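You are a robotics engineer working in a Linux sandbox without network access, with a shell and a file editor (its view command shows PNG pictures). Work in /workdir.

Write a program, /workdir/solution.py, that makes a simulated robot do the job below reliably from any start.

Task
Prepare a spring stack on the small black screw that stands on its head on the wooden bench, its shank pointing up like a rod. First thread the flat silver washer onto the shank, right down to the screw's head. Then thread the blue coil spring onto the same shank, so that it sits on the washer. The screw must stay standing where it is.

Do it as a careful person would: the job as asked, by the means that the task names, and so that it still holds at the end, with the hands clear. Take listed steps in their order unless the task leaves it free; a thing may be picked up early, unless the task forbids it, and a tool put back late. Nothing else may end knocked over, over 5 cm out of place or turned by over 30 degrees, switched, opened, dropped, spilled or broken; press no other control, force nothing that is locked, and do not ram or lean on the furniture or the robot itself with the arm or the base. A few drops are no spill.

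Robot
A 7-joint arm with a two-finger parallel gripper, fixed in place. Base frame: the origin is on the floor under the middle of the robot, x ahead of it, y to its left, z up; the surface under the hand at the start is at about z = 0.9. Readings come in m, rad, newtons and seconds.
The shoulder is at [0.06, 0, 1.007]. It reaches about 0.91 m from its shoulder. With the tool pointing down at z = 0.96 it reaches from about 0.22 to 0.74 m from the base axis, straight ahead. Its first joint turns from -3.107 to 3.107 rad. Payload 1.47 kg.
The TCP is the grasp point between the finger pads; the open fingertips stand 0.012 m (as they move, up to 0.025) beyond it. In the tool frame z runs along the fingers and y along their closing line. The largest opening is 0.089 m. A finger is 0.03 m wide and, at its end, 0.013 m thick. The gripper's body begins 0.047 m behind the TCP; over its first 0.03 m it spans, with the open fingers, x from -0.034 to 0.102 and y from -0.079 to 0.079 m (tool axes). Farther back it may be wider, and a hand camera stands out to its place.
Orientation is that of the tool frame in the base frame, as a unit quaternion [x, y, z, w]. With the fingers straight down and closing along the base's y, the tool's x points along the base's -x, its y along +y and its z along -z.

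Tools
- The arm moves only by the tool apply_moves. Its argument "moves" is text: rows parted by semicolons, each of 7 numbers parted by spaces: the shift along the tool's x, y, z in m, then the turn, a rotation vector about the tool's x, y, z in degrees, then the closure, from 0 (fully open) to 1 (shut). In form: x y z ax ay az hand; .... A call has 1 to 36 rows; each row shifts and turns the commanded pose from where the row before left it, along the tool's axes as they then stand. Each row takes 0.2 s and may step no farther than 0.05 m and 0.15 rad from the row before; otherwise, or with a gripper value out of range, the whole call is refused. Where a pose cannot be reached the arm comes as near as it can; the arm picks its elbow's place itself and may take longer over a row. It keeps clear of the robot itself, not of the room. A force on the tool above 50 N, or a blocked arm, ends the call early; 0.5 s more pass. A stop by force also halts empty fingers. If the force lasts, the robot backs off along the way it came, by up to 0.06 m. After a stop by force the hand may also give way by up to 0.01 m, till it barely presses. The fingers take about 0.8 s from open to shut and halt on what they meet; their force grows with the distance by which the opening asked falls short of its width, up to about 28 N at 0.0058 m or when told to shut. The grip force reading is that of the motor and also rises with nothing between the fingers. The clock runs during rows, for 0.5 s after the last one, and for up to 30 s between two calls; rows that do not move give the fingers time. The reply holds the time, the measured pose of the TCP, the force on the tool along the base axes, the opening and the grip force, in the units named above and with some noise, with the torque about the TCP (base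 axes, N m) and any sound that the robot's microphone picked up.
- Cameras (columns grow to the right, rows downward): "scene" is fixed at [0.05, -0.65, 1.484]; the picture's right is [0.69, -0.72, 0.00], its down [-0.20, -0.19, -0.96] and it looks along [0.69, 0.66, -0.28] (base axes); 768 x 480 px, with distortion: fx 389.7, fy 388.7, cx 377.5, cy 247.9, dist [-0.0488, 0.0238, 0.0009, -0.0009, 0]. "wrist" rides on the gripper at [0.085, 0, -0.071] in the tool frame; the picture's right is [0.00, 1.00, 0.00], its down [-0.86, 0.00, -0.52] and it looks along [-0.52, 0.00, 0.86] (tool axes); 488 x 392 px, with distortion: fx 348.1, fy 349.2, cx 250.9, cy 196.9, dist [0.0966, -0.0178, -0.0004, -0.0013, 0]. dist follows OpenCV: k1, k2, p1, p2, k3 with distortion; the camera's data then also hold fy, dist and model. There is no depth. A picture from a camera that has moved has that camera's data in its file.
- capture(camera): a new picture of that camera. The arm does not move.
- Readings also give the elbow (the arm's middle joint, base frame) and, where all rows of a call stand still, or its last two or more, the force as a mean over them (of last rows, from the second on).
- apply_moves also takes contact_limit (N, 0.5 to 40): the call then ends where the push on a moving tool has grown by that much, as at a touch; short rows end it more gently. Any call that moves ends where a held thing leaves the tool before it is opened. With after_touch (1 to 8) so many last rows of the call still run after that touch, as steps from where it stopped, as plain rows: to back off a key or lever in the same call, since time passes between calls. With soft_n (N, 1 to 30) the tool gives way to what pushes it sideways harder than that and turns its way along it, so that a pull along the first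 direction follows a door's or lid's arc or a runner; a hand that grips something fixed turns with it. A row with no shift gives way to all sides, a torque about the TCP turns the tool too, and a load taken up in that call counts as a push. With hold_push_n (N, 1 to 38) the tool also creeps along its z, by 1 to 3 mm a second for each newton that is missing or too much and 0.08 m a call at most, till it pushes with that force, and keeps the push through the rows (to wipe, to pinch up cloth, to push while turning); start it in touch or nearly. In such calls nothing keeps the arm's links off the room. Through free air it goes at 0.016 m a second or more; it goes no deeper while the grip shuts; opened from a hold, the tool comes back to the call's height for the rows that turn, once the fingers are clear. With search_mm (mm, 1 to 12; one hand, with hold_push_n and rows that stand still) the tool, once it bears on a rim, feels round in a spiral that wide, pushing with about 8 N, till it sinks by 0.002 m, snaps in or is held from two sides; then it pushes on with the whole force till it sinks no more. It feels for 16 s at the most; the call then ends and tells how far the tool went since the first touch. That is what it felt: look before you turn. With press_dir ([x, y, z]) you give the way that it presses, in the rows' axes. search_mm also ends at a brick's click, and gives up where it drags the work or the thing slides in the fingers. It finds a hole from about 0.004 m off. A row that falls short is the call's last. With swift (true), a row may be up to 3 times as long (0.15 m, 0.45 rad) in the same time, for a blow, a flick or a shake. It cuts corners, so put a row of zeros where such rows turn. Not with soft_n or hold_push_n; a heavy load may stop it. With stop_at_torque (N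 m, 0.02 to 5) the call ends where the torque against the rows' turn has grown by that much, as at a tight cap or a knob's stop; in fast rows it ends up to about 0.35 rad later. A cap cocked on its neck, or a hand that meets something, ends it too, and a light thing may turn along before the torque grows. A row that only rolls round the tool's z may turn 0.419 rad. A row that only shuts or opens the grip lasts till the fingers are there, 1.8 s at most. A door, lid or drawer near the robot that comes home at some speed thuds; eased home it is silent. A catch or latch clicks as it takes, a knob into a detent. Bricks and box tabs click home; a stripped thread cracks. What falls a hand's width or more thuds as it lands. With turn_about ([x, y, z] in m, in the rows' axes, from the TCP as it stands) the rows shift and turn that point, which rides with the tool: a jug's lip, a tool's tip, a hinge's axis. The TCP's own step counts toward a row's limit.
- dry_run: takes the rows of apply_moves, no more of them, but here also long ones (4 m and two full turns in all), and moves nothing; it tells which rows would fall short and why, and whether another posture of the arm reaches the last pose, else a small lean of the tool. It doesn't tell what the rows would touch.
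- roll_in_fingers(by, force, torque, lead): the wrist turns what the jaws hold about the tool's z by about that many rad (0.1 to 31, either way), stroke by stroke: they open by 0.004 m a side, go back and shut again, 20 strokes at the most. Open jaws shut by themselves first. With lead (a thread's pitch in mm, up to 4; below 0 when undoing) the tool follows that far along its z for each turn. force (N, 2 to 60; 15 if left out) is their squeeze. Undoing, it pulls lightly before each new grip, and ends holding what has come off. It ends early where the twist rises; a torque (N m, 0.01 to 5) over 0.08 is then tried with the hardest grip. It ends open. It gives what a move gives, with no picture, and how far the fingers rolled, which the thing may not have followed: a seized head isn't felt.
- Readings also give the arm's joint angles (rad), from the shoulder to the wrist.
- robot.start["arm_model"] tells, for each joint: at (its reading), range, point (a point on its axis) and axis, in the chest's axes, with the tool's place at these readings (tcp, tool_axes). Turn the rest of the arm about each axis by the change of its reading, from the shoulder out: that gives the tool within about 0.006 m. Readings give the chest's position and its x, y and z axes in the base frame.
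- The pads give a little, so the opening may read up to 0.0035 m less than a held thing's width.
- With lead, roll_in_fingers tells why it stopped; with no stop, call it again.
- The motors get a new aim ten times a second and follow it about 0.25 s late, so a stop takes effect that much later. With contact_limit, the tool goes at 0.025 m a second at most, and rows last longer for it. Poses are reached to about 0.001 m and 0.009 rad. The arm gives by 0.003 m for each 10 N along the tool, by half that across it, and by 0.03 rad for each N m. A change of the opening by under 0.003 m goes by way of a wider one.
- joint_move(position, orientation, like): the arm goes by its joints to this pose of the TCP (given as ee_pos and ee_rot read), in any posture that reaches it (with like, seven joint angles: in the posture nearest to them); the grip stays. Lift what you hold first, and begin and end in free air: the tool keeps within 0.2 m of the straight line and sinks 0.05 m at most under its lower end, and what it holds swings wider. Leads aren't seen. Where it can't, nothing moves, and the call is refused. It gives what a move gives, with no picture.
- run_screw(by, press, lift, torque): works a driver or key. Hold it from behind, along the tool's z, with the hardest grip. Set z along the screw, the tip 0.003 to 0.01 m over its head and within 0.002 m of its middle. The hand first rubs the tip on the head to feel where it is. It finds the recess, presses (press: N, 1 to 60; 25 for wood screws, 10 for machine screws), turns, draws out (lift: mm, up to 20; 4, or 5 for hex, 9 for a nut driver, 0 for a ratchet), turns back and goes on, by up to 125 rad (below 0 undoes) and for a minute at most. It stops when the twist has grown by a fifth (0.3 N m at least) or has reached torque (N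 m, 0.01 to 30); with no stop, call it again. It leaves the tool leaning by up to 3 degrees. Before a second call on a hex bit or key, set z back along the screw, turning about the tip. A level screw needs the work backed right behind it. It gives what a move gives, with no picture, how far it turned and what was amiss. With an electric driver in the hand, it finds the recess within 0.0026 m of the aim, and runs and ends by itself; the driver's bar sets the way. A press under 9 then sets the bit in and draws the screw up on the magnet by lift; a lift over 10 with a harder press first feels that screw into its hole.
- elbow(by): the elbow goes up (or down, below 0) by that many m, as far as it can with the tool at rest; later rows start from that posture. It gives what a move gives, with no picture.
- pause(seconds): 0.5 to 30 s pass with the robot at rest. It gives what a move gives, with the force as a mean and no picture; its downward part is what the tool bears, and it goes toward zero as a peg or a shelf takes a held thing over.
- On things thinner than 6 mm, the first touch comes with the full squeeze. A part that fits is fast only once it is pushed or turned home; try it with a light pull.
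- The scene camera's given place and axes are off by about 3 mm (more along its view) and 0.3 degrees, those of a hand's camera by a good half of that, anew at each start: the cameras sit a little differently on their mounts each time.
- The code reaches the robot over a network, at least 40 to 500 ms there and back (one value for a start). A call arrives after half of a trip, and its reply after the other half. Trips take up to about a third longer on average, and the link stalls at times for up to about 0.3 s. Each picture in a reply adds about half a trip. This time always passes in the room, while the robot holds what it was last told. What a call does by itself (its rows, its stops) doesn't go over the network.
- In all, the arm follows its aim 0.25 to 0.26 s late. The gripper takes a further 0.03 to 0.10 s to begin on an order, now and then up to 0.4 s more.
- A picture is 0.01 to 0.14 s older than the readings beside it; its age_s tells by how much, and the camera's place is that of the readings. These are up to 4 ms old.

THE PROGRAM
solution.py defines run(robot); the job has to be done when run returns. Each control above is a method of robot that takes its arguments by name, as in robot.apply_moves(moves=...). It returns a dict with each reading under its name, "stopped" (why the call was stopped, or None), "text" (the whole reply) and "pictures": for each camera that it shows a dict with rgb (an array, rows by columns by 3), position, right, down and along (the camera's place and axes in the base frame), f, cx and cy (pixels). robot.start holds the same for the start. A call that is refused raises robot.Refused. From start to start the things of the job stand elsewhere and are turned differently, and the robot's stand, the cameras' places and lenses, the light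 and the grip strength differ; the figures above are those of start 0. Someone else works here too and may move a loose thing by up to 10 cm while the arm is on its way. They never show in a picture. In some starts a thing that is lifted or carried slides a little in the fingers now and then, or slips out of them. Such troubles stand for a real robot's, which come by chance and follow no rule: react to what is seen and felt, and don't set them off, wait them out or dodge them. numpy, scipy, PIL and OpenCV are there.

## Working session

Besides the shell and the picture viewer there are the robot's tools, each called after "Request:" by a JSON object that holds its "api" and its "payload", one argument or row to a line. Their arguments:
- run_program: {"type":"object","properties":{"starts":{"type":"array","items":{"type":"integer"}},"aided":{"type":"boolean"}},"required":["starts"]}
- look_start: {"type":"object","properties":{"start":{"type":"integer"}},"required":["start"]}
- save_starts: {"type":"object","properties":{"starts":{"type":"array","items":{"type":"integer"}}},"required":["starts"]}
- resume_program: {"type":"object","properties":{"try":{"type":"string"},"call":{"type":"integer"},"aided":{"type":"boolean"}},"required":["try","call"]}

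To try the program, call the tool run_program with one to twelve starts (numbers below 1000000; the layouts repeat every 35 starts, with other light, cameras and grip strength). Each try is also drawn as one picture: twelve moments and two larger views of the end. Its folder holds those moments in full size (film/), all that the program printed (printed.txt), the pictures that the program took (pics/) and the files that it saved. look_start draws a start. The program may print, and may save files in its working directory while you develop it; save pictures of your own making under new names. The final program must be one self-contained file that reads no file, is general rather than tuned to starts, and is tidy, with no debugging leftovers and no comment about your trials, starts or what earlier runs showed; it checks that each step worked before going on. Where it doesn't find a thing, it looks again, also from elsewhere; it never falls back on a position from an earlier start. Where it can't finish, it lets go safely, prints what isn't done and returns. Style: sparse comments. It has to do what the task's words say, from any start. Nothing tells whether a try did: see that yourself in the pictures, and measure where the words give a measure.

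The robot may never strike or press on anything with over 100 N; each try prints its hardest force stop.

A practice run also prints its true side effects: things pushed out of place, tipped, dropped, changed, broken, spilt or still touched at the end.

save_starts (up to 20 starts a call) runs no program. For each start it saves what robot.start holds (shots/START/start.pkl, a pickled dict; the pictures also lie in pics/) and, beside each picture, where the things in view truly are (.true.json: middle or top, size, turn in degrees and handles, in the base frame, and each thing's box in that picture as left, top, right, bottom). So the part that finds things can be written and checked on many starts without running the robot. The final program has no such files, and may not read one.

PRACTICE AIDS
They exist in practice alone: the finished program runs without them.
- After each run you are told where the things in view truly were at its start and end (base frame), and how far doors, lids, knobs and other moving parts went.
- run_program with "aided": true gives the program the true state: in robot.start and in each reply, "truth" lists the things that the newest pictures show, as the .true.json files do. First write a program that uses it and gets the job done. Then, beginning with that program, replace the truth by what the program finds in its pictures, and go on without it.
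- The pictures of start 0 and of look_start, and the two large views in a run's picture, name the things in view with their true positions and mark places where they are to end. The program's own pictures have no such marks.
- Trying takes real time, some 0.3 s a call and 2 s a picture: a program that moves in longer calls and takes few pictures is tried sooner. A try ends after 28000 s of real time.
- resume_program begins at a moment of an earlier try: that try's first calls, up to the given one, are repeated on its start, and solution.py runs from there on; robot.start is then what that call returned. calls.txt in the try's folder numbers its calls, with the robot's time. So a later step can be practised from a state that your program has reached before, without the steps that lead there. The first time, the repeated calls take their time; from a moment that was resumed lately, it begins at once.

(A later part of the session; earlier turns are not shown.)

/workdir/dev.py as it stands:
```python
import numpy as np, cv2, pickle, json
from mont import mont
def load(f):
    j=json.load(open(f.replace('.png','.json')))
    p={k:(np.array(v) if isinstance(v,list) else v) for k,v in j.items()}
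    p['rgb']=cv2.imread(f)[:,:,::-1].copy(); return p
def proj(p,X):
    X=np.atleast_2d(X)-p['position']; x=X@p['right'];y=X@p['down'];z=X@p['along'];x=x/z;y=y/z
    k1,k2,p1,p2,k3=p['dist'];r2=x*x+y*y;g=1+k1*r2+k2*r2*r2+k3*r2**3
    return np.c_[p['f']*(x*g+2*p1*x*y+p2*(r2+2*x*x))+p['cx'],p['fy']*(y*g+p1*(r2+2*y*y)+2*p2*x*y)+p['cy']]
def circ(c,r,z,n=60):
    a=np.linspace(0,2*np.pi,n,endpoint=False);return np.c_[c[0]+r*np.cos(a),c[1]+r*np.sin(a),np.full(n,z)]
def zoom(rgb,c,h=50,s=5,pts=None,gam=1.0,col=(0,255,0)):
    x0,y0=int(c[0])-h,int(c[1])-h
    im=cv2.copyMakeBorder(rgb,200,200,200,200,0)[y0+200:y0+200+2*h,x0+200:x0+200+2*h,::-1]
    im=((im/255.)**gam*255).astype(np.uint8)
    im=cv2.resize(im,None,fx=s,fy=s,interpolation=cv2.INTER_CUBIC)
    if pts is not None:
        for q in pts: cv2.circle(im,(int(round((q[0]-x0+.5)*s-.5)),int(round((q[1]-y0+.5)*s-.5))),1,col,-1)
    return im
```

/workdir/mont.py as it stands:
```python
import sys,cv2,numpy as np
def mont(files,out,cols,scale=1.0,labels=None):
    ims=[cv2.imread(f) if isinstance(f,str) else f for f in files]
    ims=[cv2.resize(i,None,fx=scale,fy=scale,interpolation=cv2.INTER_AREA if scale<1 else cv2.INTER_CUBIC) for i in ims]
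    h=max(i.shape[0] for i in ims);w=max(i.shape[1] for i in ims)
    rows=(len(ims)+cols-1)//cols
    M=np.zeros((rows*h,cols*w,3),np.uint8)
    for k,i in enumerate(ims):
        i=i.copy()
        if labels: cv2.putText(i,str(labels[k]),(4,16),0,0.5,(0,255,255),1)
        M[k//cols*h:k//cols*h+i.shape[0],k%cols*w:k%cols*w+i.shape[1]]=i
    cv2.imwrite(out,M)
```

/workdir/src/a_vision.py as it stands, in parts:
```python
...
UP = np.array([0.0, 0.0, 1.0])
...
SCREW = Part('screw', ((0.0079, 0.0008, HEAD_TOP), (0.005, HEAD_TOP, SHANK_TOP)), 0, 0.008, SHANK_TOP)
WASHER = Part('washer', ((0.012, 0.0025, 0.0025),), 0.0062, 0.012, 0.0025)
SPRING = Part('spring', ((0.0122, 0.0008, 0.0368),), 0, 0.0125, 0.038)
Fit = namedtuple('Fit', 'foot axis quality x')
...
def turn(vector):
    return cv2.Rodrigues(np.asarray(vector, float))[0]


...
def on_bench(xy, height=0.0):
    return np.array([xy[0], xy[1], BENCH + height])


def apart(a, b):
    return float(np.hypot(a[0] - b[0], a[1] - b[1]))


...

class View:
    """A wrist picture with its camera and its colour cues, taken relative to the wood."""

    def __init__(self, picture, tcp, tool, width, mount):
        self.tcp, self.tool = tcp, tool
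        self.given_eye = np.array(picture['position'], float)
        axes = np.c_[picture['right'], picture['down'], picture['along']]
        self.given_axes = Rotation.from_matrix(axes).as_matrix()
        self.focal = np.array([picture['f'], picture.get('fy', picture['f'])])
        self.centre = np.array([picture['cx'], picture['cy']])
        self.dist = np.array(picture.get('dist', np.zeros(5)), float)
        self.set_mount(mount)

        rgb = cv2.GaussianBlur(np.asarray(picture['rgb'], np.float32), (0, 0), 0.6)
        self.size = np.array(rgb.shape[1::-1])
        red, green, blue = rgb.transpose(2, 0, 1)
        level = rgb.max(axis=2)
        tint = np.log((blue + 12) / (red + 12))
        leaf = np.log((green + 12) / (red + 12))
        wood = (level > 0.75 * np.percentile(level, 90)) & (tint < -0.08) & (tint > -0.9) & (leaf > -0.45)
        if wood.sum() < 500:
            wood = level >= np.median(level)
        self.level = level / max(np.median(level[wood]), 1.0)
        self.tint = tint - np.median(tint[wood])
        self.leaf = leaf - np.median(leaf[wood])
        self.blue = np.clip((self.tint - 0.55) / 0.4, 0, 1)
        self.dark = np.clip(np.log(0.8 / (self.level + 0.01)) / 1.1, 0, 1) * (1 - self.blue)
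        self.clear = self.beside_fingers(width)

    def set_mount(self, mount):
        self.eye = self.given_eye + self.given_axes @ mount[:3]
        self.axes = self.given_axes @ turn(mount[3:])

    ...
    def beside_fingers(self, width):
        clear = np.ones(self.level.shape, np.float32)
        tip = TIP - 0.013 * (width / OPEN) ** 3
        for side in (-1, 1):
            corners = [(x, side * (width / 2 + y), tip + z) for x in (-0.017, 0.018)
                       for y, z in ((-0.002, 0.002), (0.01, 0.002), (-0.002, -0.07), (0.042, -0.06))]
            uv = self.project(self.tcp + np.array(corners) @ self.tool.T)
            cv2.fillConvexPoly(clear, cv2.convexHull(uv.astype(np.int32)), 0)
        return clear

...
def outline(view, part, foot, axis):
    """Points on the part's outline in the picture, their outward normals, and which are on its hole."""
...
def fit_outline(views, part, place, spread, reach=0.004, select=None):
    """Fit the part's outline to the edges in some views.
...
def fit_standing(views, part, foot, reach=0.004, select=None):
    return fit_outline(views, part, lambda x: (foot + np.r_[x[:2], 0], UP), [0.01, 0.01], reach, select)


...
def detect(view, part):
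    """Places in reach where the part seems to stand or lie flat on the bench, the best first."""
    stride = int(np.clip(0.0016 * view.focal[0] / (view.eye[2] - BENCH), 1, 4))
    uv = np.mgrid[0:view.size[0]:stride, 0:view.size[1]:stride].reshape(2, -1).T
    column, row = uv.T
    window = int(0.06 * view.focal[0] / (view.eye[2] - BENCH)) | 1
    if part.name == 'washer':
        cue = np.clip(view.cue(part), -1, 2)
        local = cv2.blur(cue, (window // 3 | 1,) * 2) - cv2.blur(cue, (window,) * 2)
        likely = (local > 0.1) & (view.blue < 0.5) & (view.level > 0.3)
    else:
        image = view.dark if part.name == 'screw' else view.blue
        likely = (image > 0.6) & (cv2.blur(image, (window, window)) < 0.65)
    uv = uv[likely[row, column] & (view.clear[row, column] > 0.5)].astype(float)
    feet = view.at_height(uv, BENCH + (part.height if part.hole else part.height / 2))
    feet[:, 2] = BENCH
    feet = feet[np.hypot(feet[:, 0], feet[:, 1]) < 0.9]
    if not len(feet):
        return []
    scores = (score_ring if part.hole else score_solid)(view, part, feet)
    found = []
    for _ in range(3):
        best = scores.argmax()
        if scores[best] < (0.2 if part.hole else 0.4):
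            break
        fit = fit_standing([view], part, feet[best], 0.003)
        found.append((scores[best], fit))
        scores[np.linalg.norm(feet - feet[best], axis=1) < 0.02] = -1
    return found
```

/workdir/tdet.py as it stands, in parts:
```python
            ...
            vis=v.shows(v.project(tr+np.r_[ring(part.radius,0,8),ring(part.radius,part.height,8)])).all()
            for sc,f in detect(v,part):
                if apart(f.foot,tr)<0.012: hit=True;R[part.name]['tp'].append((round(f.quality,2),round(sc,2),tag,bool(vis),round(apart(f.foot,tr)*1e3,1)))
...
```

View /workdir/v/a.png

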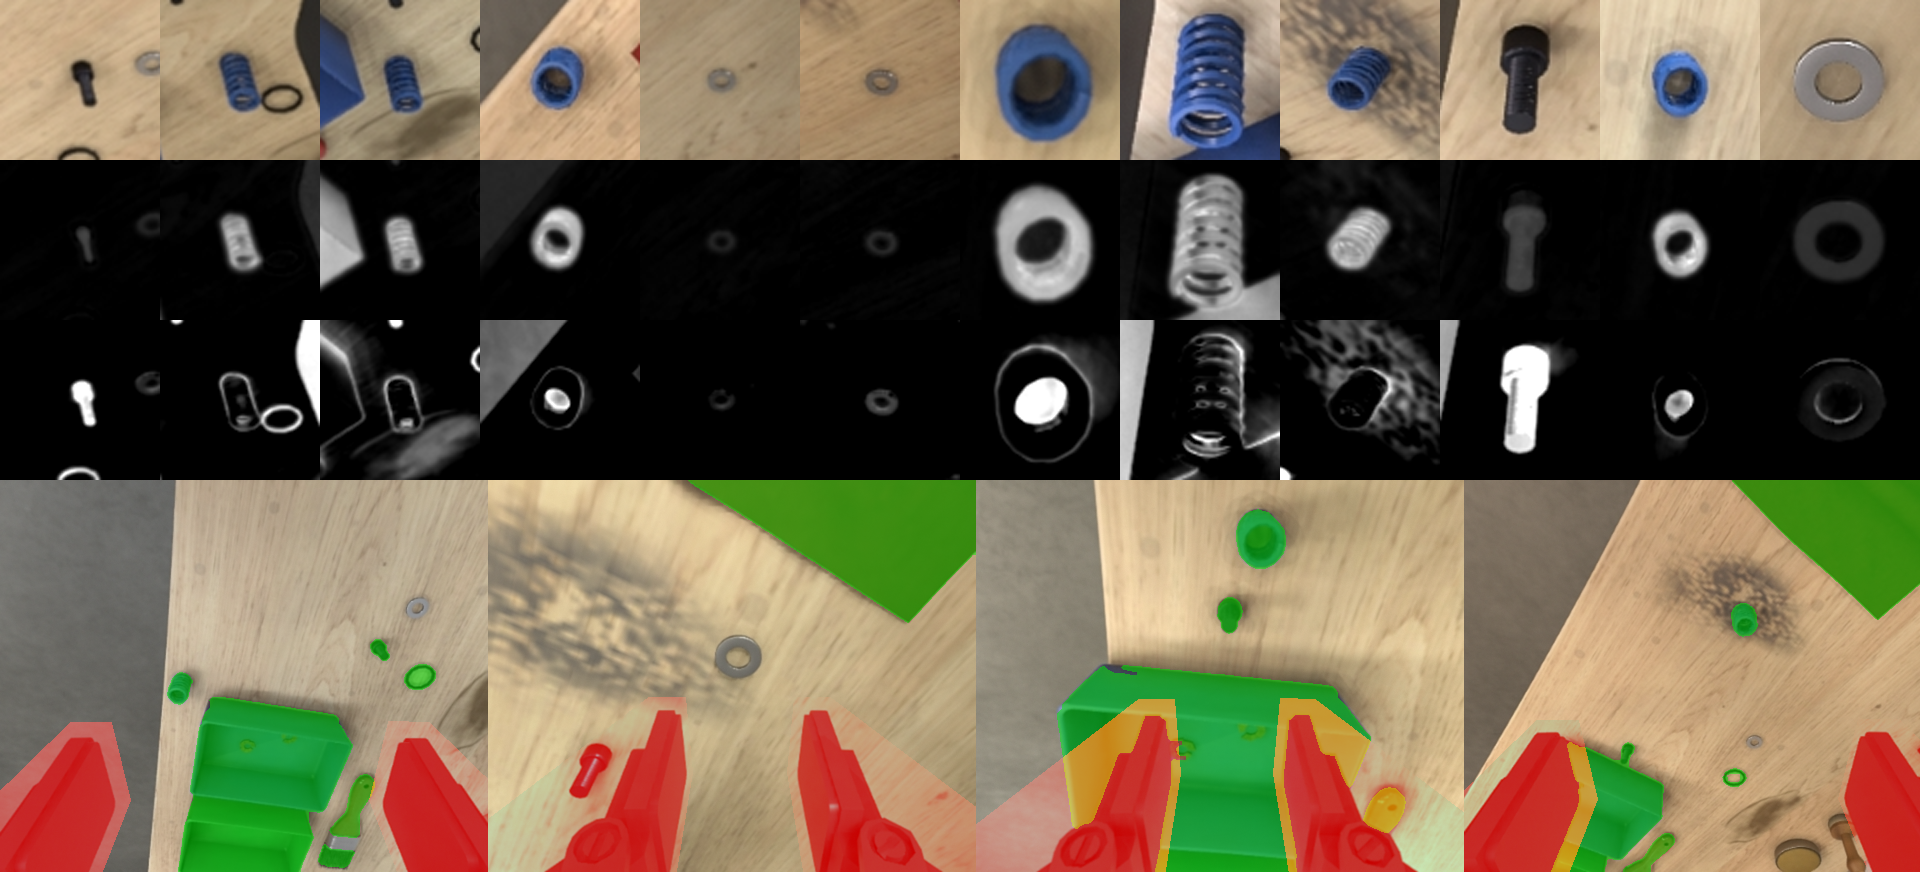

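```bash
cd /workdir; python3 - <<'E'
s=open('src/a_vision.py').read()
s=s.replace("""        self.blue = np.clip((self.tint - 0.55) / 0.4, 0, 1)
""","""        self.blue = np.maximum(np.clip((self.tint - 0.55) / 0.4, 0, 1), small_holes(self.tint > 0.75))
""")
s=s.replace("""class View:
""","""def small_holes(mask):
    labels, _ = ndimage.label(~mask)
    return ~mask & (np.bincount(labels.ravel()) < 0.03 * mask.size)[labels] & ndimage.binary_fill_holes(mask)


class View:
""")
s=s.replace("""            corners = [(x, side * (width / 2 + y), tip + z) for x in (-0.017, 0.018)
                       for y, z in ((-0.002, 0.002), (0.01, 0.002), (-0.002, -0.07), (0.042, -0.06))]
""","""            corners = [(x, side * (width / 2 + y), tip + z) for x in (-0.016, 0.017)
                       for y, z in ((-0.001, 0.001), (0.008, 0.001), (-0.001, -0.07), (0.032, -0.07))]
""")
s=s.replace('''    """Places in reach where the part seems to stand or lie flat on the bench, the best first."""''','''    """Fits at the places in reach where the part seems to rest on the bench."""''')
s=s.replace("""        if scores[best] < (0.2 if part.hole else 0.4):
            break
        fit = fit_standing([view], part, feet[best], 0.003)
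        found.append((scores[best], fit))
""","""        if scores[best] < (0.2 if part.hole else 0.45):
            break
        fit = fit_standing([view], part, feet[best], 0.003)
        if fit.quality > 0.6 and all(apart(fit.foot, other.foot) > 0.02 for other in found):
            found.append(fit)
""")
s+='''

def fit_held(view, part, grip):
    """Where a held part really sits in the fingers: it can shift and swing about their closing line."""
    def attempt(slide, swing):
        def place(x):
            axis = turn([0, swing + x[3], 0]) @ grip.axis
            middle = grip.foot + grip.axis * part.height / 2 + x[:3] + slide
            return view.tcp + view.tool @ (middle - axis * part.height / 2), view.tool @ axis
        return fit_outline([view], part, place, [0.004, 0.0015, 0.002, 0.15], 0.003)

    fit = attempt(np.zeros(3), 0)
    if fit.quality < 0.75:
        slides = [(x, 0, z) for x in (-0.005, 0, 0.005) for z in (0, part.height / 5)]
        fit = max([fit] + [attempt(np.array(s), swing) for s in set(slides) for swing in (-0.35, 0, 0.35)],
                  key=lambda f: f.quality)
    return Fit((fit.foot - view.tcp) @ view.tool, fit.axis @ view.tool, fit.quality, fit.x)


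def fit_mount(views, foot):
    """The camera's offset from its given place, from several views of the screw."""
    def place(x):
        for view in views:
            view.set_mount(x[2:8])
        return foot + np.r_[x[:2], 0], UP

    return fit_outline(views, SCREW, place, [0.01] * 2 + [0.001] * 3 + [0.0015] * 3, 0.006)
'''
open('src/a_vision.py','w').write(s)
E
sed -i 's/for sc,f in detect(v,part):/for f in detect(v,part):\n                sc=0/' tdet.py; python3 tdet.py | grep -v " sc"
cat > t2.py <<'E'
from tdet import *
from dev import zoom,mont
np.set_printoptions(precision=2,suppress=True)
L=pickle.load(open('runs/004_start0/log.pkl','rb'))
V=[view(x[1]['pictures']['wrist'],x[2]) for x in L if x[0]=='cap screw']
for idx in ([0,1,2,3,4,5],[0,1,2],[0,4,5],[0,1]):
    f=fit_mount([V[i] for i in idx],on_bench((.598,.149)));print(idx,f.foot*1e3,f.quality,f.x[2:8]*1e3,f.x[-1])
m=fit_mount(V,on_bench((.598,.149))).x[2:8]
ims=[]
for run,tag,part,g in (('005','heldw',WASHER,Fit(np.array([0,0,.0253]),-UP,0,0)),('004','helds',SPRING,Fit(np.array([0,0,.0435]),-UP,0,0))):
  for x in pickle.load(open(f'runs/{run}_start0/log.pkl','rb')):
    if x[0]==tag:
        v=view(x[1]['pictures']['wrist'],x[2]);v.set_mount(m);t=time.time();f=fit_held(v,part,g)
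        w=v.tcp+v.tool@f.foot
        print(f.foot*1e3,np.degrees(np.arctan2(-f.axis[0],-f.axis[2])).round(1),round(f.quality,2),f.x[-1].round(2),'world',w*1e3,round(time.time()-t,2))
        P=outline(v,part,w,v.tool@f.axis)[0];ims.append(zoom(x[1]['pictures']['wrist']['rgb'],P.mean(0),66,2.4,P))
mont(ims,'v/a.png',6)
E
python3 t2.py
```

```text
0.6661403791864491
screw 113 miss []
 low q (0.9, 0, 's7', True, 1.9) (0.95, 0, 'r16.4', True, 2.7) (0.95, 0, 's4', True, 3.6) (0.97, 0, 's17', True, 1.3) (0.98, 0, 'r17.0', True, 1.3) (0.98, 0, 'r7.0', True, 1.3) (0.99, 0, 'r16.11', True, 1.8) (0.99, 0, 'r16.6', True, 3.7)
 fp 1 (0.61, 0, 'r4.1', [0.67, 0.46])
 maxerr 5.1
washer 87 miss []
 low q (0.8, 0, 'r17.2', True, 0.6) (0.83, 0, 'r7.8', True, 0.9) (0.86, 0, 'r9.7', True, 1.5) (0.86, 0, 's8', True, 2.9) (0.88, 0, 'r30.9', True, 4.4) (0.88, 0, 'r32.10', True, 4.7) (0.88, 0, 'r4.5', True, 1.6) (0.9, 0, 'r4.4', True, 1.6)
 fp 0 
 maxerr 5.1
spring 88 miss []
 low q (0.74, 0, 'r3.4', True, 2.4) (0.86, 0, 'r7.11', True, 0.6) (0.87, 0, 'r14.10', True, 2.0) (0.88, 0, 'r20.10', True, 1.3) (0.88, 0, 'r3.3', True, 2.9) (0.88, 0, 'r9.10', True, 1.1) (0.89, 0, 'r32.8', True, 2.3) (0.9, 0, 'r28.4', True, 1.0)
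 fp 2 (0.72, 0, 'r16.1', [0.64, -0.12]) (0.64, 0, 'r16.1', [0.67, -0.15])
 maxerr 4.8
[0, 1, 2, 3, 4, 5] [598.23 147.51 900.  ] 0.9929577464788732 [ 0.55 -1.18  0.37 -1.61  0.16 -0.1 ] -0.2845398791444631
[0, 1, 2] [598.32 147.5  900.  ] 0.9895470383275261 [ 0.62 -0.97  0.54 -0.75  0.04 -0.14] -0.3188124522391183
[0, 4, 5] [598.2  147.53 900.  ] 0.9960159362549801 [ 0.33 -0.9   0.55 -0.02  1.15  0.48] -0.2861404847463575
[0, 1] [598.76 146.64 900.  ] 0.9834254143646409 [ 0.02 -0.39  0.78 -1.06 -0.1  -0.11] -0.3243359553157757
[ 0.3  -0.93 25.83] -0.5 0.67 0.71 world [520.01 281.47 899.47] 3.41
[-1.85 -0.82 27.9 ] -3.3 0.84 -0.37 world [520.94 282.19 944.49] 0.16
[-1.78 -1.38 27.87] -3.2 0.83 -0.43 world [601.02 146.32 949.12] 0.17
[-1.98 -1.17 28.14] -3.0 0.84 -0.33 world [599.58 145.83 937.15] 0.16
[-2.98 -0.94 29.62] -3.7 0.71 -0.1 world [599.98 144.56 929.47] 3.26
[-2.34 -0.65 28.11] -4.0 0.61 -0.54 world [599.71 146.37 925.58] 3.21
[-1.96 -0.94 28.44] -3.9 0.59 -0.57 world [599.64 146.16 920.85] 3.16
[-1.19 -1.12 27.72] -4.6 0.61 -1.11 world [600.37 146.28 918.47] 3.02
[-2.61 -0.8  28.96] -4.7 0.43 -0.71 world [598.59 144.63 910.03] 2.89
[-4.12 -0.76 30.74] -4.1 0.38 -0.12 world [601.9  144.89 904.54] 3.16
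[-0.29 -1.1  38.21] -12.5 0.4 -0.24 world [497.37 162.99 905.49] 4.9
[-1.56 -0.84 42.  ] -5.4 0.44 -1.25 world [501.48 164.62 957.39] 4.66
[ 0.45 -1.32 40.05] -6.5 0.38 -1.88 world [599.68 148.14 960.35] 4.82
[ 1.95 -1.15 37.88] -8.1 0.32 -1.88 world [596.16 148.29 942.71] 5.37
[ 1.33 -1.28 38.57] -8.2 0.44 -1.83 world [595.41 147.74 919.73] 4.79
[-15.77  -1.14  55.83] -37.3 0.45 -0.52 world [612.54 142.29 895.24] 5.71
```

View /workdir/v/a.png

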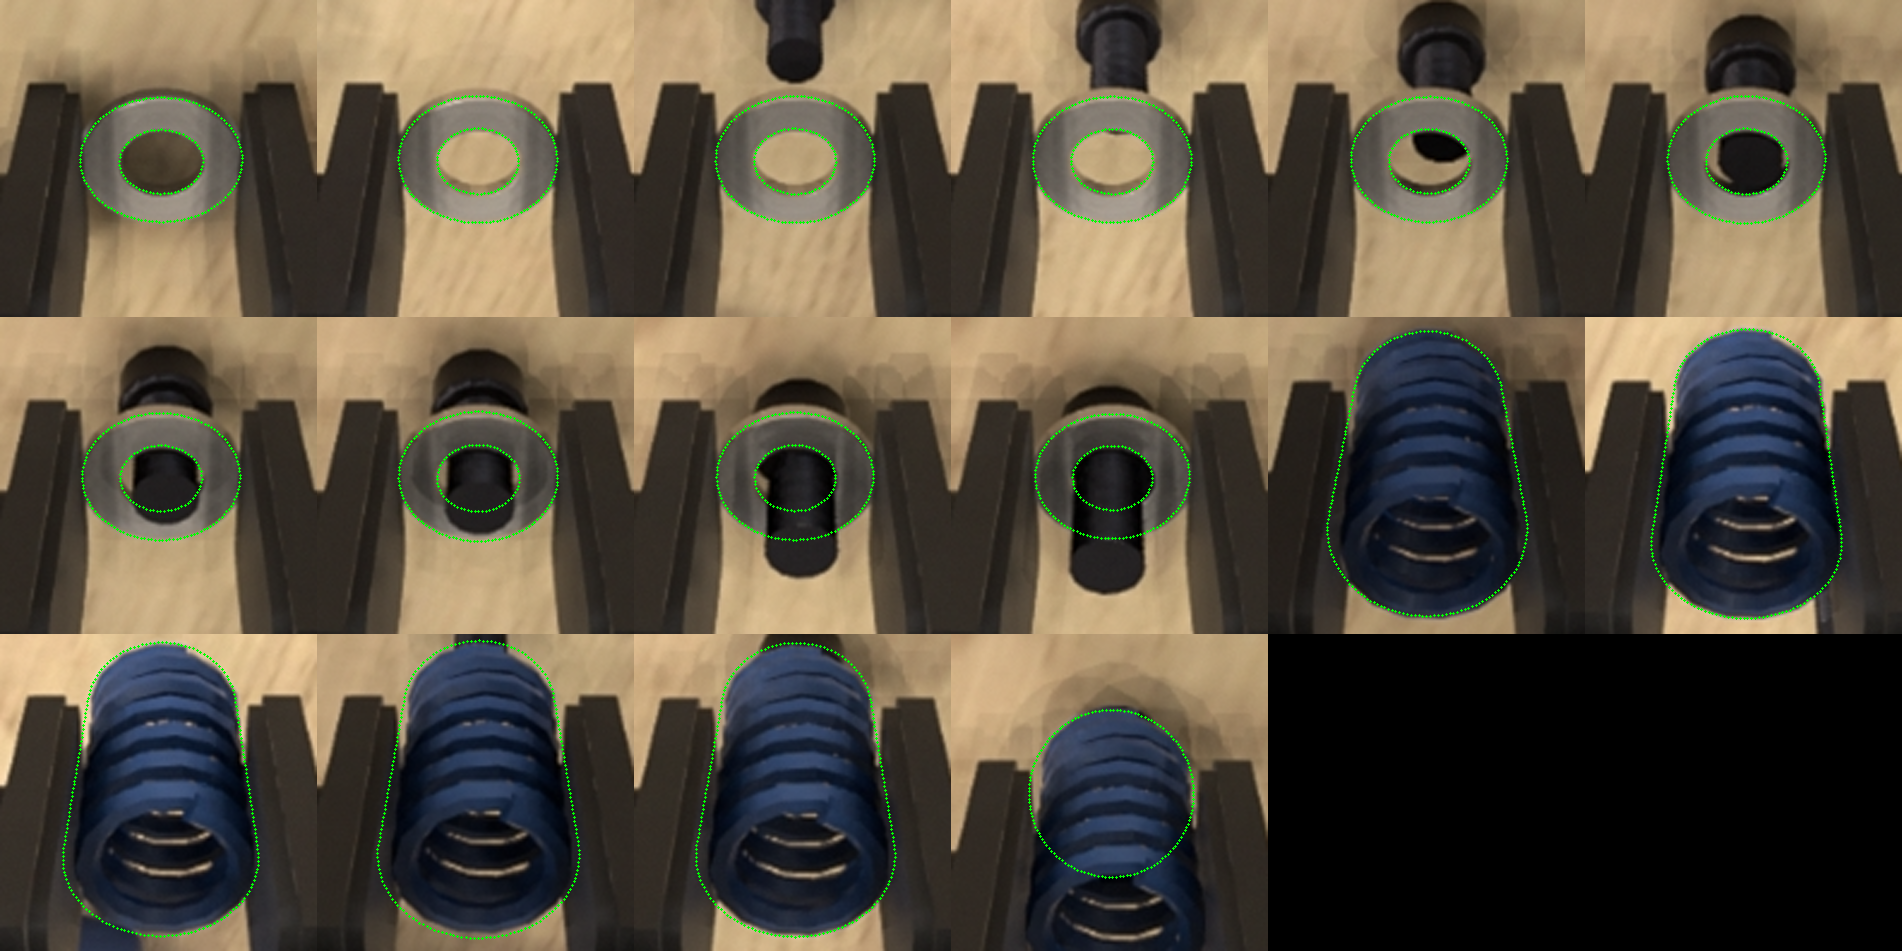

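```bash
cd /workdir && ls && cat src/a_vision.py
```

```text
base.py
dev.py
fit0.py
mont.py
pics
runs
shots
solution.py
src
start0
t1.py
t2.py
tdet.py
v
"""Thread a washer and then a coil spring onto a screw that stands on its head."""
from collections import namedtuple

import cv2
import numpy as np
from scipy import ndimage
from scipy.optimize import least_squares
from scipy.spatial.transform import Rotation

BENCH = 0.9
UP = np.array([0.0, 0.0, 1.0])
OPEN = 0.089
TIP = 0.025          # fingertips beyond the TCP when the hand is nearly shut
HEAD_TOP = 0.0095
SHANK_TOP = 0.0295

# Outlines are coaxial cylinders (radius, bottom, top), measured from the part's foot.
Part = namedtuple('Part', 'name cylinders hole radius height')
SCREW = Part('screw', ((0.0079, 0.0008, HEAD_TOP), (0.005, HEAD_TOP, SHANK_TOP)), 0, 0.008, SHANK_TOP)
WASHER = Part('washer', ((0.012, 0.0025, 0.0025),), 0.0062, 0.012, 0.0025)
SPRING = Part('spring', ((0.0122, 0.0008, 0.0368),), 0, 0.0125, 0.038)

Fit = namedtuple('Fit', 'foot axis quality x')


def unit(v):
    return v / np.linalg.norm(v, axis=-1, keepdims=True)


def turn(vector):
    return cv2.Rodrigues(np.asarray(vector, float))[0]


def heading(angle):
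    return np.array([np.cos(angle), np.sin(angle), 0.0])


def on_bench(xy, height=0.0):
    return np.array([xy[0], xy[1], BENCH + height])


def apart(a, b):
    return float(np.hypot(a[0] - b[0], a[1] - b[1]))


def ring(radius, z, count):
    a = np.arange(count) * 2 * np.pi / count
    return np.c_[radius * np.cos(a), radius * np.sin(a), np.full(count, z)]


def basis(axis):
    side = unit(np.cross(axis, np.eye(3)[np.argmin(np.abs(axis))]))
    return np.c_[side, np.cross(axis, side), axis]


def miss(eye, rays, cylinders):
    """By how much rays pass outside cylinders that stand on the origin (below 0: inside)."""
    slope = rays[..., :2] / rays[..., 2:]
    gaps = []
    for radius, bottom, top in cylinders:
        q = eye[..., :2] + (bottom - eye[..., 2:]) * slope
        t = np.clip(-(q * slope).sum(-1) / ((slope * slope).sum(-1) + 1e-12), 0, top - bottom)
        gaps.append(np.linalg.norm(q + t[..., None] * slope, axis=-1) - radius)
    return np.min(gaps, axis=0)


def sample(image, uv):
    return ndimage.map_coordinates(image, [uv[..., 1], uv[..., 0]], order=1, mode='nearest')


def small_holes(mask):
    labels, _ = ndimage.label(~mask)
    return ~mask & (np.bincount(labels.ravel()) < 0.03 * mask.size)[labels] & ndimage.binary_fill_holes(mask)


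class View:
    """A wrist picture with its camera and its colour cues, taken relative to the wood."""

    def __init__(self, picture, tcp, tool, width, mount):
        self.tcp, self.tool = tcp, tool
        self.given_eye = np.array(picture['position'], float)
        axes = np.c_[picture['right'], picture['down'], picture['along']]
        self.given_axes = Rotation.from_matrix(axes).as_matrix()
        self.focal = np.array([picture['f'], picture.get('fy', picture['f'])])
        self.centre = np.array([picture['cx'], picture['cy']])
        self.dist = np.array(picture.get('dist', np.zeros(5)), float)
        self.set_mount(mount)

        rgb = cv2.GaussianBlur(np.asarray(picture['rgb'], np.float32), (0, 0), 0.6)
        self.size = np.array(rgb.shape[1::-1])
        red, green, blue = rgb.transpose(2, 0, 1)
        level = rgb.max(axis=2)
        tint = np.log((blue + 12) / (red + 12))
        leaf = np.log((green + 12) / (red + 12))
        wood = (level > 0.75 * np.percentile(level, 90)) & (tint < -0.08) & (tint > -0.9) & (leaf > -0.45)
        if wood.sum() < 500:
            wood = level >= np.median(level)
        self.level = level / max(np.median(level[wood]), 1.0)
        self.tint = tint - np.median(tint[wood])
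        self.leaf = leaf - np.median(leaf[wood])
        self.blue = np.maximum(np.clip((self.tint - 0.55) / 0.4, 0, 1), small_holes(self.tint > 0.75))
        self.dark = np.clip(np.log(0.8 / (self.level + 0.01)) / 1.1, 0, 1) * (1 - self.blue)
        self.clear = self.beside_fingers(width)

    def set_mount(self, mount):
        self.eye = self.given_eye + self.given_axes @ mount[:3]
        self.axes = self.given_axes @ turn(mount[3:])

    def distort(self, n):
        k1, k2, p1, p2, k3 = self.dist
        x, y = n[..., 0], n[..., 1]
        r2 = x * x + y * y
        gain = 1 + r2 * (k1 + r2 * (k2 + r2 * k3))
        return np.stack([x * gain + 2 * p1 * x * y + p2 * (r2 + 2 * x * x),
                         y * gain + p1 * (r2 + 2 * y * y) + 2 * p2 * x * y], axis=-1)

    def project(self, points):
        c = (points - self.eye) @ self.axes
        n = np.clip(c[..., :2] / np.maximum(c[..., 2:], 1e-3), -1.2, 1.2)
        return self.distort(n) * self.focal + self.centre

    def camera_rays(self, uv):
        seen = (uv - self.centre) / self.focal
        n = seen.copy()
        for _ in range(8):
            n += seen - self.distort(n)
        return np.concatenate([n, np.ones_like(n[..., :1])], axis=-1)

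    def at_height(self, uv, z):
        rays = self.camera_rays(uv) @ self.axes.T
        return self.eye + rays * (z - self.eye[2]) / np.minimum(rays[..., 2:], -1e-3)

    def scale(self, point):
        return self.focal[0] / max((point - self.eye) @ self.axes[:, 2], 0.02)

    def inside(self, uv):
        return ((uv > 2) & (uv < self.size - 3)).all(axis=-1)

    def shows(self, uv):
        return self.inside(uv) & (sample(self.clear, uv) > 0.5)

    def beside_fingers(self, width):
        clear = np.ones(self.level.shape, np.float32)
        tip = TIP - 0.013 * (width / OPEN) ** 3
        for side in (-1, 1):
            corners = [(x, side * (width / 2 + y), tip + z) for x in (-0.016, 0.017)
                       for y, z in ((-0.001, 0.001), (0.008, 0.001), (-0.001, -0.07), (0.032, -0.07))]
            uv = self.project(self.tcp + np.array(corners) @ self.tool.T)
            cv2.fillConvexPoly(clear, cv2.convexHull(uv.astype(np.int32)), 0)
        return clear

    def cue(self, part):
        """An image in which the part stands out by about 1 from the wood."""
        if part.name == 'screw':
            return -self.level / 0.6
        if part.name == 'spring':
            return self.tint * np.minimum(self.level + 0.1, 0.6) / 0.7
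        return self.tint / 0.28

    def things(self):
        """Mask of whatever is plainly not bench: strong colours and small dark things."""
        dark = (self.level < 0.33) & (self.clear > 0.5)
        labels, _ = ndimage.label(dark)
        small = np.bincount(labels.ravel()) < 0.03 * dark.size
        coloured = (self.tint > 0.7) | (self.leaf > 0.4) | (self.leaf < -0.45)
        mask = cv2.morphologyEx((coloured | (dark & small[labels])).astype(np.uint8),
                                cv2.MORPH_CLOSE, np.ones((7, 7), np.uint8))
        return ndimage.binary_dilation(ndimage.binary_fill_holes(mask), iterations=2)


def outline(view, part, foot, axis):
    """Points on the part's outline in the picture, their outward normals, and which are on its hole."""
    frame = basis(axis)
    rims = [(c, 1) for c in part.cylinders]
    if part.hole:
        rims.append(((part.hole, part.height, part.height), -1))
    found = []
    for (radius, bottom, top), sign in rims:
        corners = view.project(foot + np.r_[ring(radius, bottom, 48), ring(radius, top, 48)] @ frame.T)
        hull = cv2.convexHull(corners.astype(np.float32))[:, 0].astype(float)
        hull = np.r_[hull, hull[:1]]
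        length = np.r_[0, np.cumsum(np.linalg.norm(np.diff(hull, axis=0), axis=1))]
        at = np.linspace(0, length[-1], int(np.clip(length[-1] / 1.5, 16, 200)), endpoint=False)
        uv = np.c_[np.interp(at, length, hull[:, 0]), np.interp(at, length, hull[:, 1])]
        tangent = np.roll(uv, -1, axis=0) - np.roll(uv, 1, axis=0)
        normal = unit(np.c_[tangent[:, 1], -tangent[:, 0]] + 1e-9)
        normal *= np.sign(((uv - uv.mean(axis=0)) * normal).sum())
        rays = view.camera_rays(uv + 1.5 * normal) @ view.axes.T @ frame
        keep = (sign < 0) | (miss((view.eye - foot) @ frame, rays, part.cylinders) > 0.6 / view.scale(foot))
        found.append((uv[keep], sign * normal[keep], np.full(keep.sum(), sign < 0)))
    return [np.concatenate(column) for column in zip(*found)]


def find_edges(view, part, uv, normal, reach):
    """The strongest step of the part's cue along each normal, and whether it is a sound one."""
    t = np.arange(-reach - 3, reach + 3.01, 0.25)
    line = uv[:, None] + t[None, :, None] * normal[:, None]
    slope = -4 * ndimage.gaussian_filter1d(sample(view.cue(part), line), 2.5, axis=1, order=1)
    best = (slope * (1 - 0.3 * (t / reach) ** 2))[:, 12:-12].argmax(axis=1) + 12
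    row = np.arange(len(uv))
    for _ in range(3):
        best += np.sign(slope[row, best + 1] - slope[row, best - 1]).astype(int) * (
            np.maximum(slope[row, best + 1], slope[row, best - 1]) > slope[row, best])
    a, b, c = (slope[row, best + k] for k in (-1, 0, 1))
    shift = t[best] + 0.125 * np.clip((a - c) / np.minimum(a - 2 * b + c, -1e-9), -1, 1)
    edge = uv + shift[:, None] * normal
    sound = (b > 0.09) & view.inside(edge)
    if part.name == 'washer':
        sound &= np.minimum(sample(view.level, edge + 2 * normal), sample(view.level, edge - 2 * normal)) > 0.3
    if part.name == 'spring':
        sound &= sample(view.tint, edge - 2 * normal) > 0.6
    return edge, sound


def edge_errors(view, part, foot, axis, rays, in_hole):
    frame = basis(axis)
    gaps = miss((view.eye - foot) @ frame, rays @ view.axes.T @ frame, part.cylinders)
    return np.where(in_hole, part.hole - part.radius - gaps, gaps) * view.scale(foot)


def fit_outline(views, part, place, spread, reach=0.004, select=None):
    """Fit the part's outline to the edges in some views.

    place(x) gives its foot and axis for the unknowns x, which start at 0 and have the given spread.
    """
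    spread = np.r_[spread, 0.3]          # the last unknown is the swelling of the outline by blur
    x = np.zeros(len(spread))
    tolerance = 1.3 if part.name == 'spring' else 0.8
    quality = 0.0
    for share in (1, 0.5, 0, 0):
        foot, axis = place(x * spread)
        edges, total = [], 0
        for view in views:
            uv, normal, in_hole = outline(view, part, foot, axis)
            if select:
                keep = select(view, uv, normal, in_hole)
                uv, normal, in_hole = uv[keep], normal[keep], in_hole[keep]
            edge, sound = find_edges(view, part, uv, normal, max(2.0, share * reach * view.scale(foot)))
            edges.append((view, view.camera_rays(edge[sound]), in_hole[sound]))
            total += len(uv)
        if sum(len(rays) for _, rays, _ in edges) < 12:
            return Fit(foot, axis, 0.0, x * spread)

        def errors(x):
            value = x * spread
            foot, axis = place(value)
            return np.concatenate([edge_errors(v, part, foot, axis, rays, in_hole)
                                   for v, rays, in_hole in edges]) - value[-1]

        x = least_squares(lambda x: np.r_[errors(x), 0.4 * x], x, loss='cauchy',
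                          f_scale=tolerance * (0.6 + 1.5 * share), max_nfev=20).x
        quality = np.sum(np.abs(errors(x)) < tolerance) / total
    return Fit(*place(x * spread), quality, x * spread)


def fit_standing(views, part, foot, reach=0.004, select=None):
    return fit_outline(views, part, lambda x: (foot + np.r_[x[:2], 0], UP), [0.01, 0.01], reach, select)


def score_solid(view, part, feet):
    image = view.dark if part.name == 'screw' else view.blue
    heights = [(r, z) for r, bottom, top in part.cylinders for z in np.linspace(bottom, top, 3)]
    inner = view.project(feet[:, None] + np.vstack([ring(r - 0.002, z, 5) for r, z in heights]))
    around = np.vstack([ring(r + 0.0035, z, 12) for r, z in heights])
    eye = (view.eye - feet)[:, None]
    outside = miss(eye, around - eye, part.cylinders) > 0.002
    outer = view.project(feet[:, None] + around)
    within = (sample(image, inner) * view.shows(inner)).mean(axis=1)
    without = np.where(view.shows(outer), sample(image, outer), 0.7)
    return within - (without * outside).sum(axis=1) / np.maximum(outside.sum(axis=1), 1)


def score_ring(view, part, feet):
    uv = [view.project(feet[:, None] + ring(r, part.height, 12)) for r in (0.003, 0.009, 0.0152)]
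    hole, face, around = (sample(view.cue(part), points) for points in uv)
    level = sample(view.level, uv[1])
    step = np.clip(np.minimum(face - hole, face - around), -0.5, 0.8)
    plain = (face.max(axis=1) < 2.6) & (level.min(axis=1) > 0.35) & view.shows(uv[1]).all(axis=1)
    return (step.mean(axis=1) / 0.8 - 0.5 * face.std(axis=1)) * plain


def detect(view, part):
    """Fits at the places in reach where the part seems to rest on the bench."""
    stride = int(np.clip(0.0016 * view.focal[0] / (view.eye[2] - BENCH), 1, 4))
    uv = np.mgrid[0:view.size[0]:stride, 0:view.size[1]:stride].reshape(2, -1).T
    column, row = uv.T
    window = int(0.06 * view.focal[0] / (view.eye[2] - BENCH)) | 1
    if part.name == 'washer':
        cue = np.clip(view.cue(part), -1, 2)
        local = cv2.blur(cue, (window // 3 | 1,) * 2) - cv2.blur(cue, (window,) * 2)
        likely = (local > 0.1) & (view.blue < 0.5) & (view.level > 0.3)
    else:
        image = view.dark if part.name == 'screw' else view.blue
        likely = (image > 0.6) & (cv2.blur(image, (window, window)) < 0.65)
    uv = uv[likely[row, column] & (view.clear[row, column] > 0.5)].astype(float)
    feet = view.at_height(uv, BENCH + (part.height if part.hole else part.height / 2))
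    feet[:, 2] = BENCH
    feet = feet[np.hypot(feet[:, 0], feet[:, 1]) < 0.9]
    if not len(feet):
        return []
    scores = (score_ring if part.hole else score_solid)(view, part, feet)
    found = []
    for _ in range(3):
        best = scores.argmax()
        if scores[best] < (0.2 if part.hole else 0.45):
            break
        fit = fit_standing([view], part, feet[best], 0.003)
        if fit.quality > 0.6 and all(apart(fit.foot, other.foot) > 0.02 for other in found):
            found.append(fit)
        scores[np.linalg.norm(feet - feet[best], axis=1) < 0.02] = -1
    return found


def fit_held(view, part, grip):
    """Where a held part really sits in the fingers: it can shift and swing about their closing line."""
    def attempt(slide, swing):
        def place(x):
            axis = turn([0, swing + x[3], 0]) @ grip.axis
            middle = grip.foot + grip.axis * part.height / 2 + x[:3] + slide
            return view.tcp + view.tool @ (middle - axis * part.height / 2), view.tool @ axis
        return fit_outline([view], part, place, [0.004, 0.0015, 0.002, 0.15], 0.003)

    fit = attempt(np.zeros(3), 0)
    if fit.quality < 0.75:
        slides = [(x, 0, z) for x in (-0.005, 0, 0.005) for z in (0, part.height / 5)]
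        fit = max([fit] + [attempt(np.array(s), swing) for s in set(slides) for swing in (-0.35, 0, 0.35)],
                  key=lambda f: f.quality)
    return Fit((fit.foot - view.tcp) @ view.tool, fit.axis @ view.tool, fit.quality, fit.x)


def fit_mount(views, foot):
    """The camera's offset from its given place, from several views of the screw."""
    def place(x):
        for view in views:
            view.set_mount(x[2:8])
        return foot + np.r_[x[:2], 0], UP

    return fit_outline(views, SCREW, place, [0.01] * 2 + [0.001] * 3 + [0.0015] * 3, 0.006)
```

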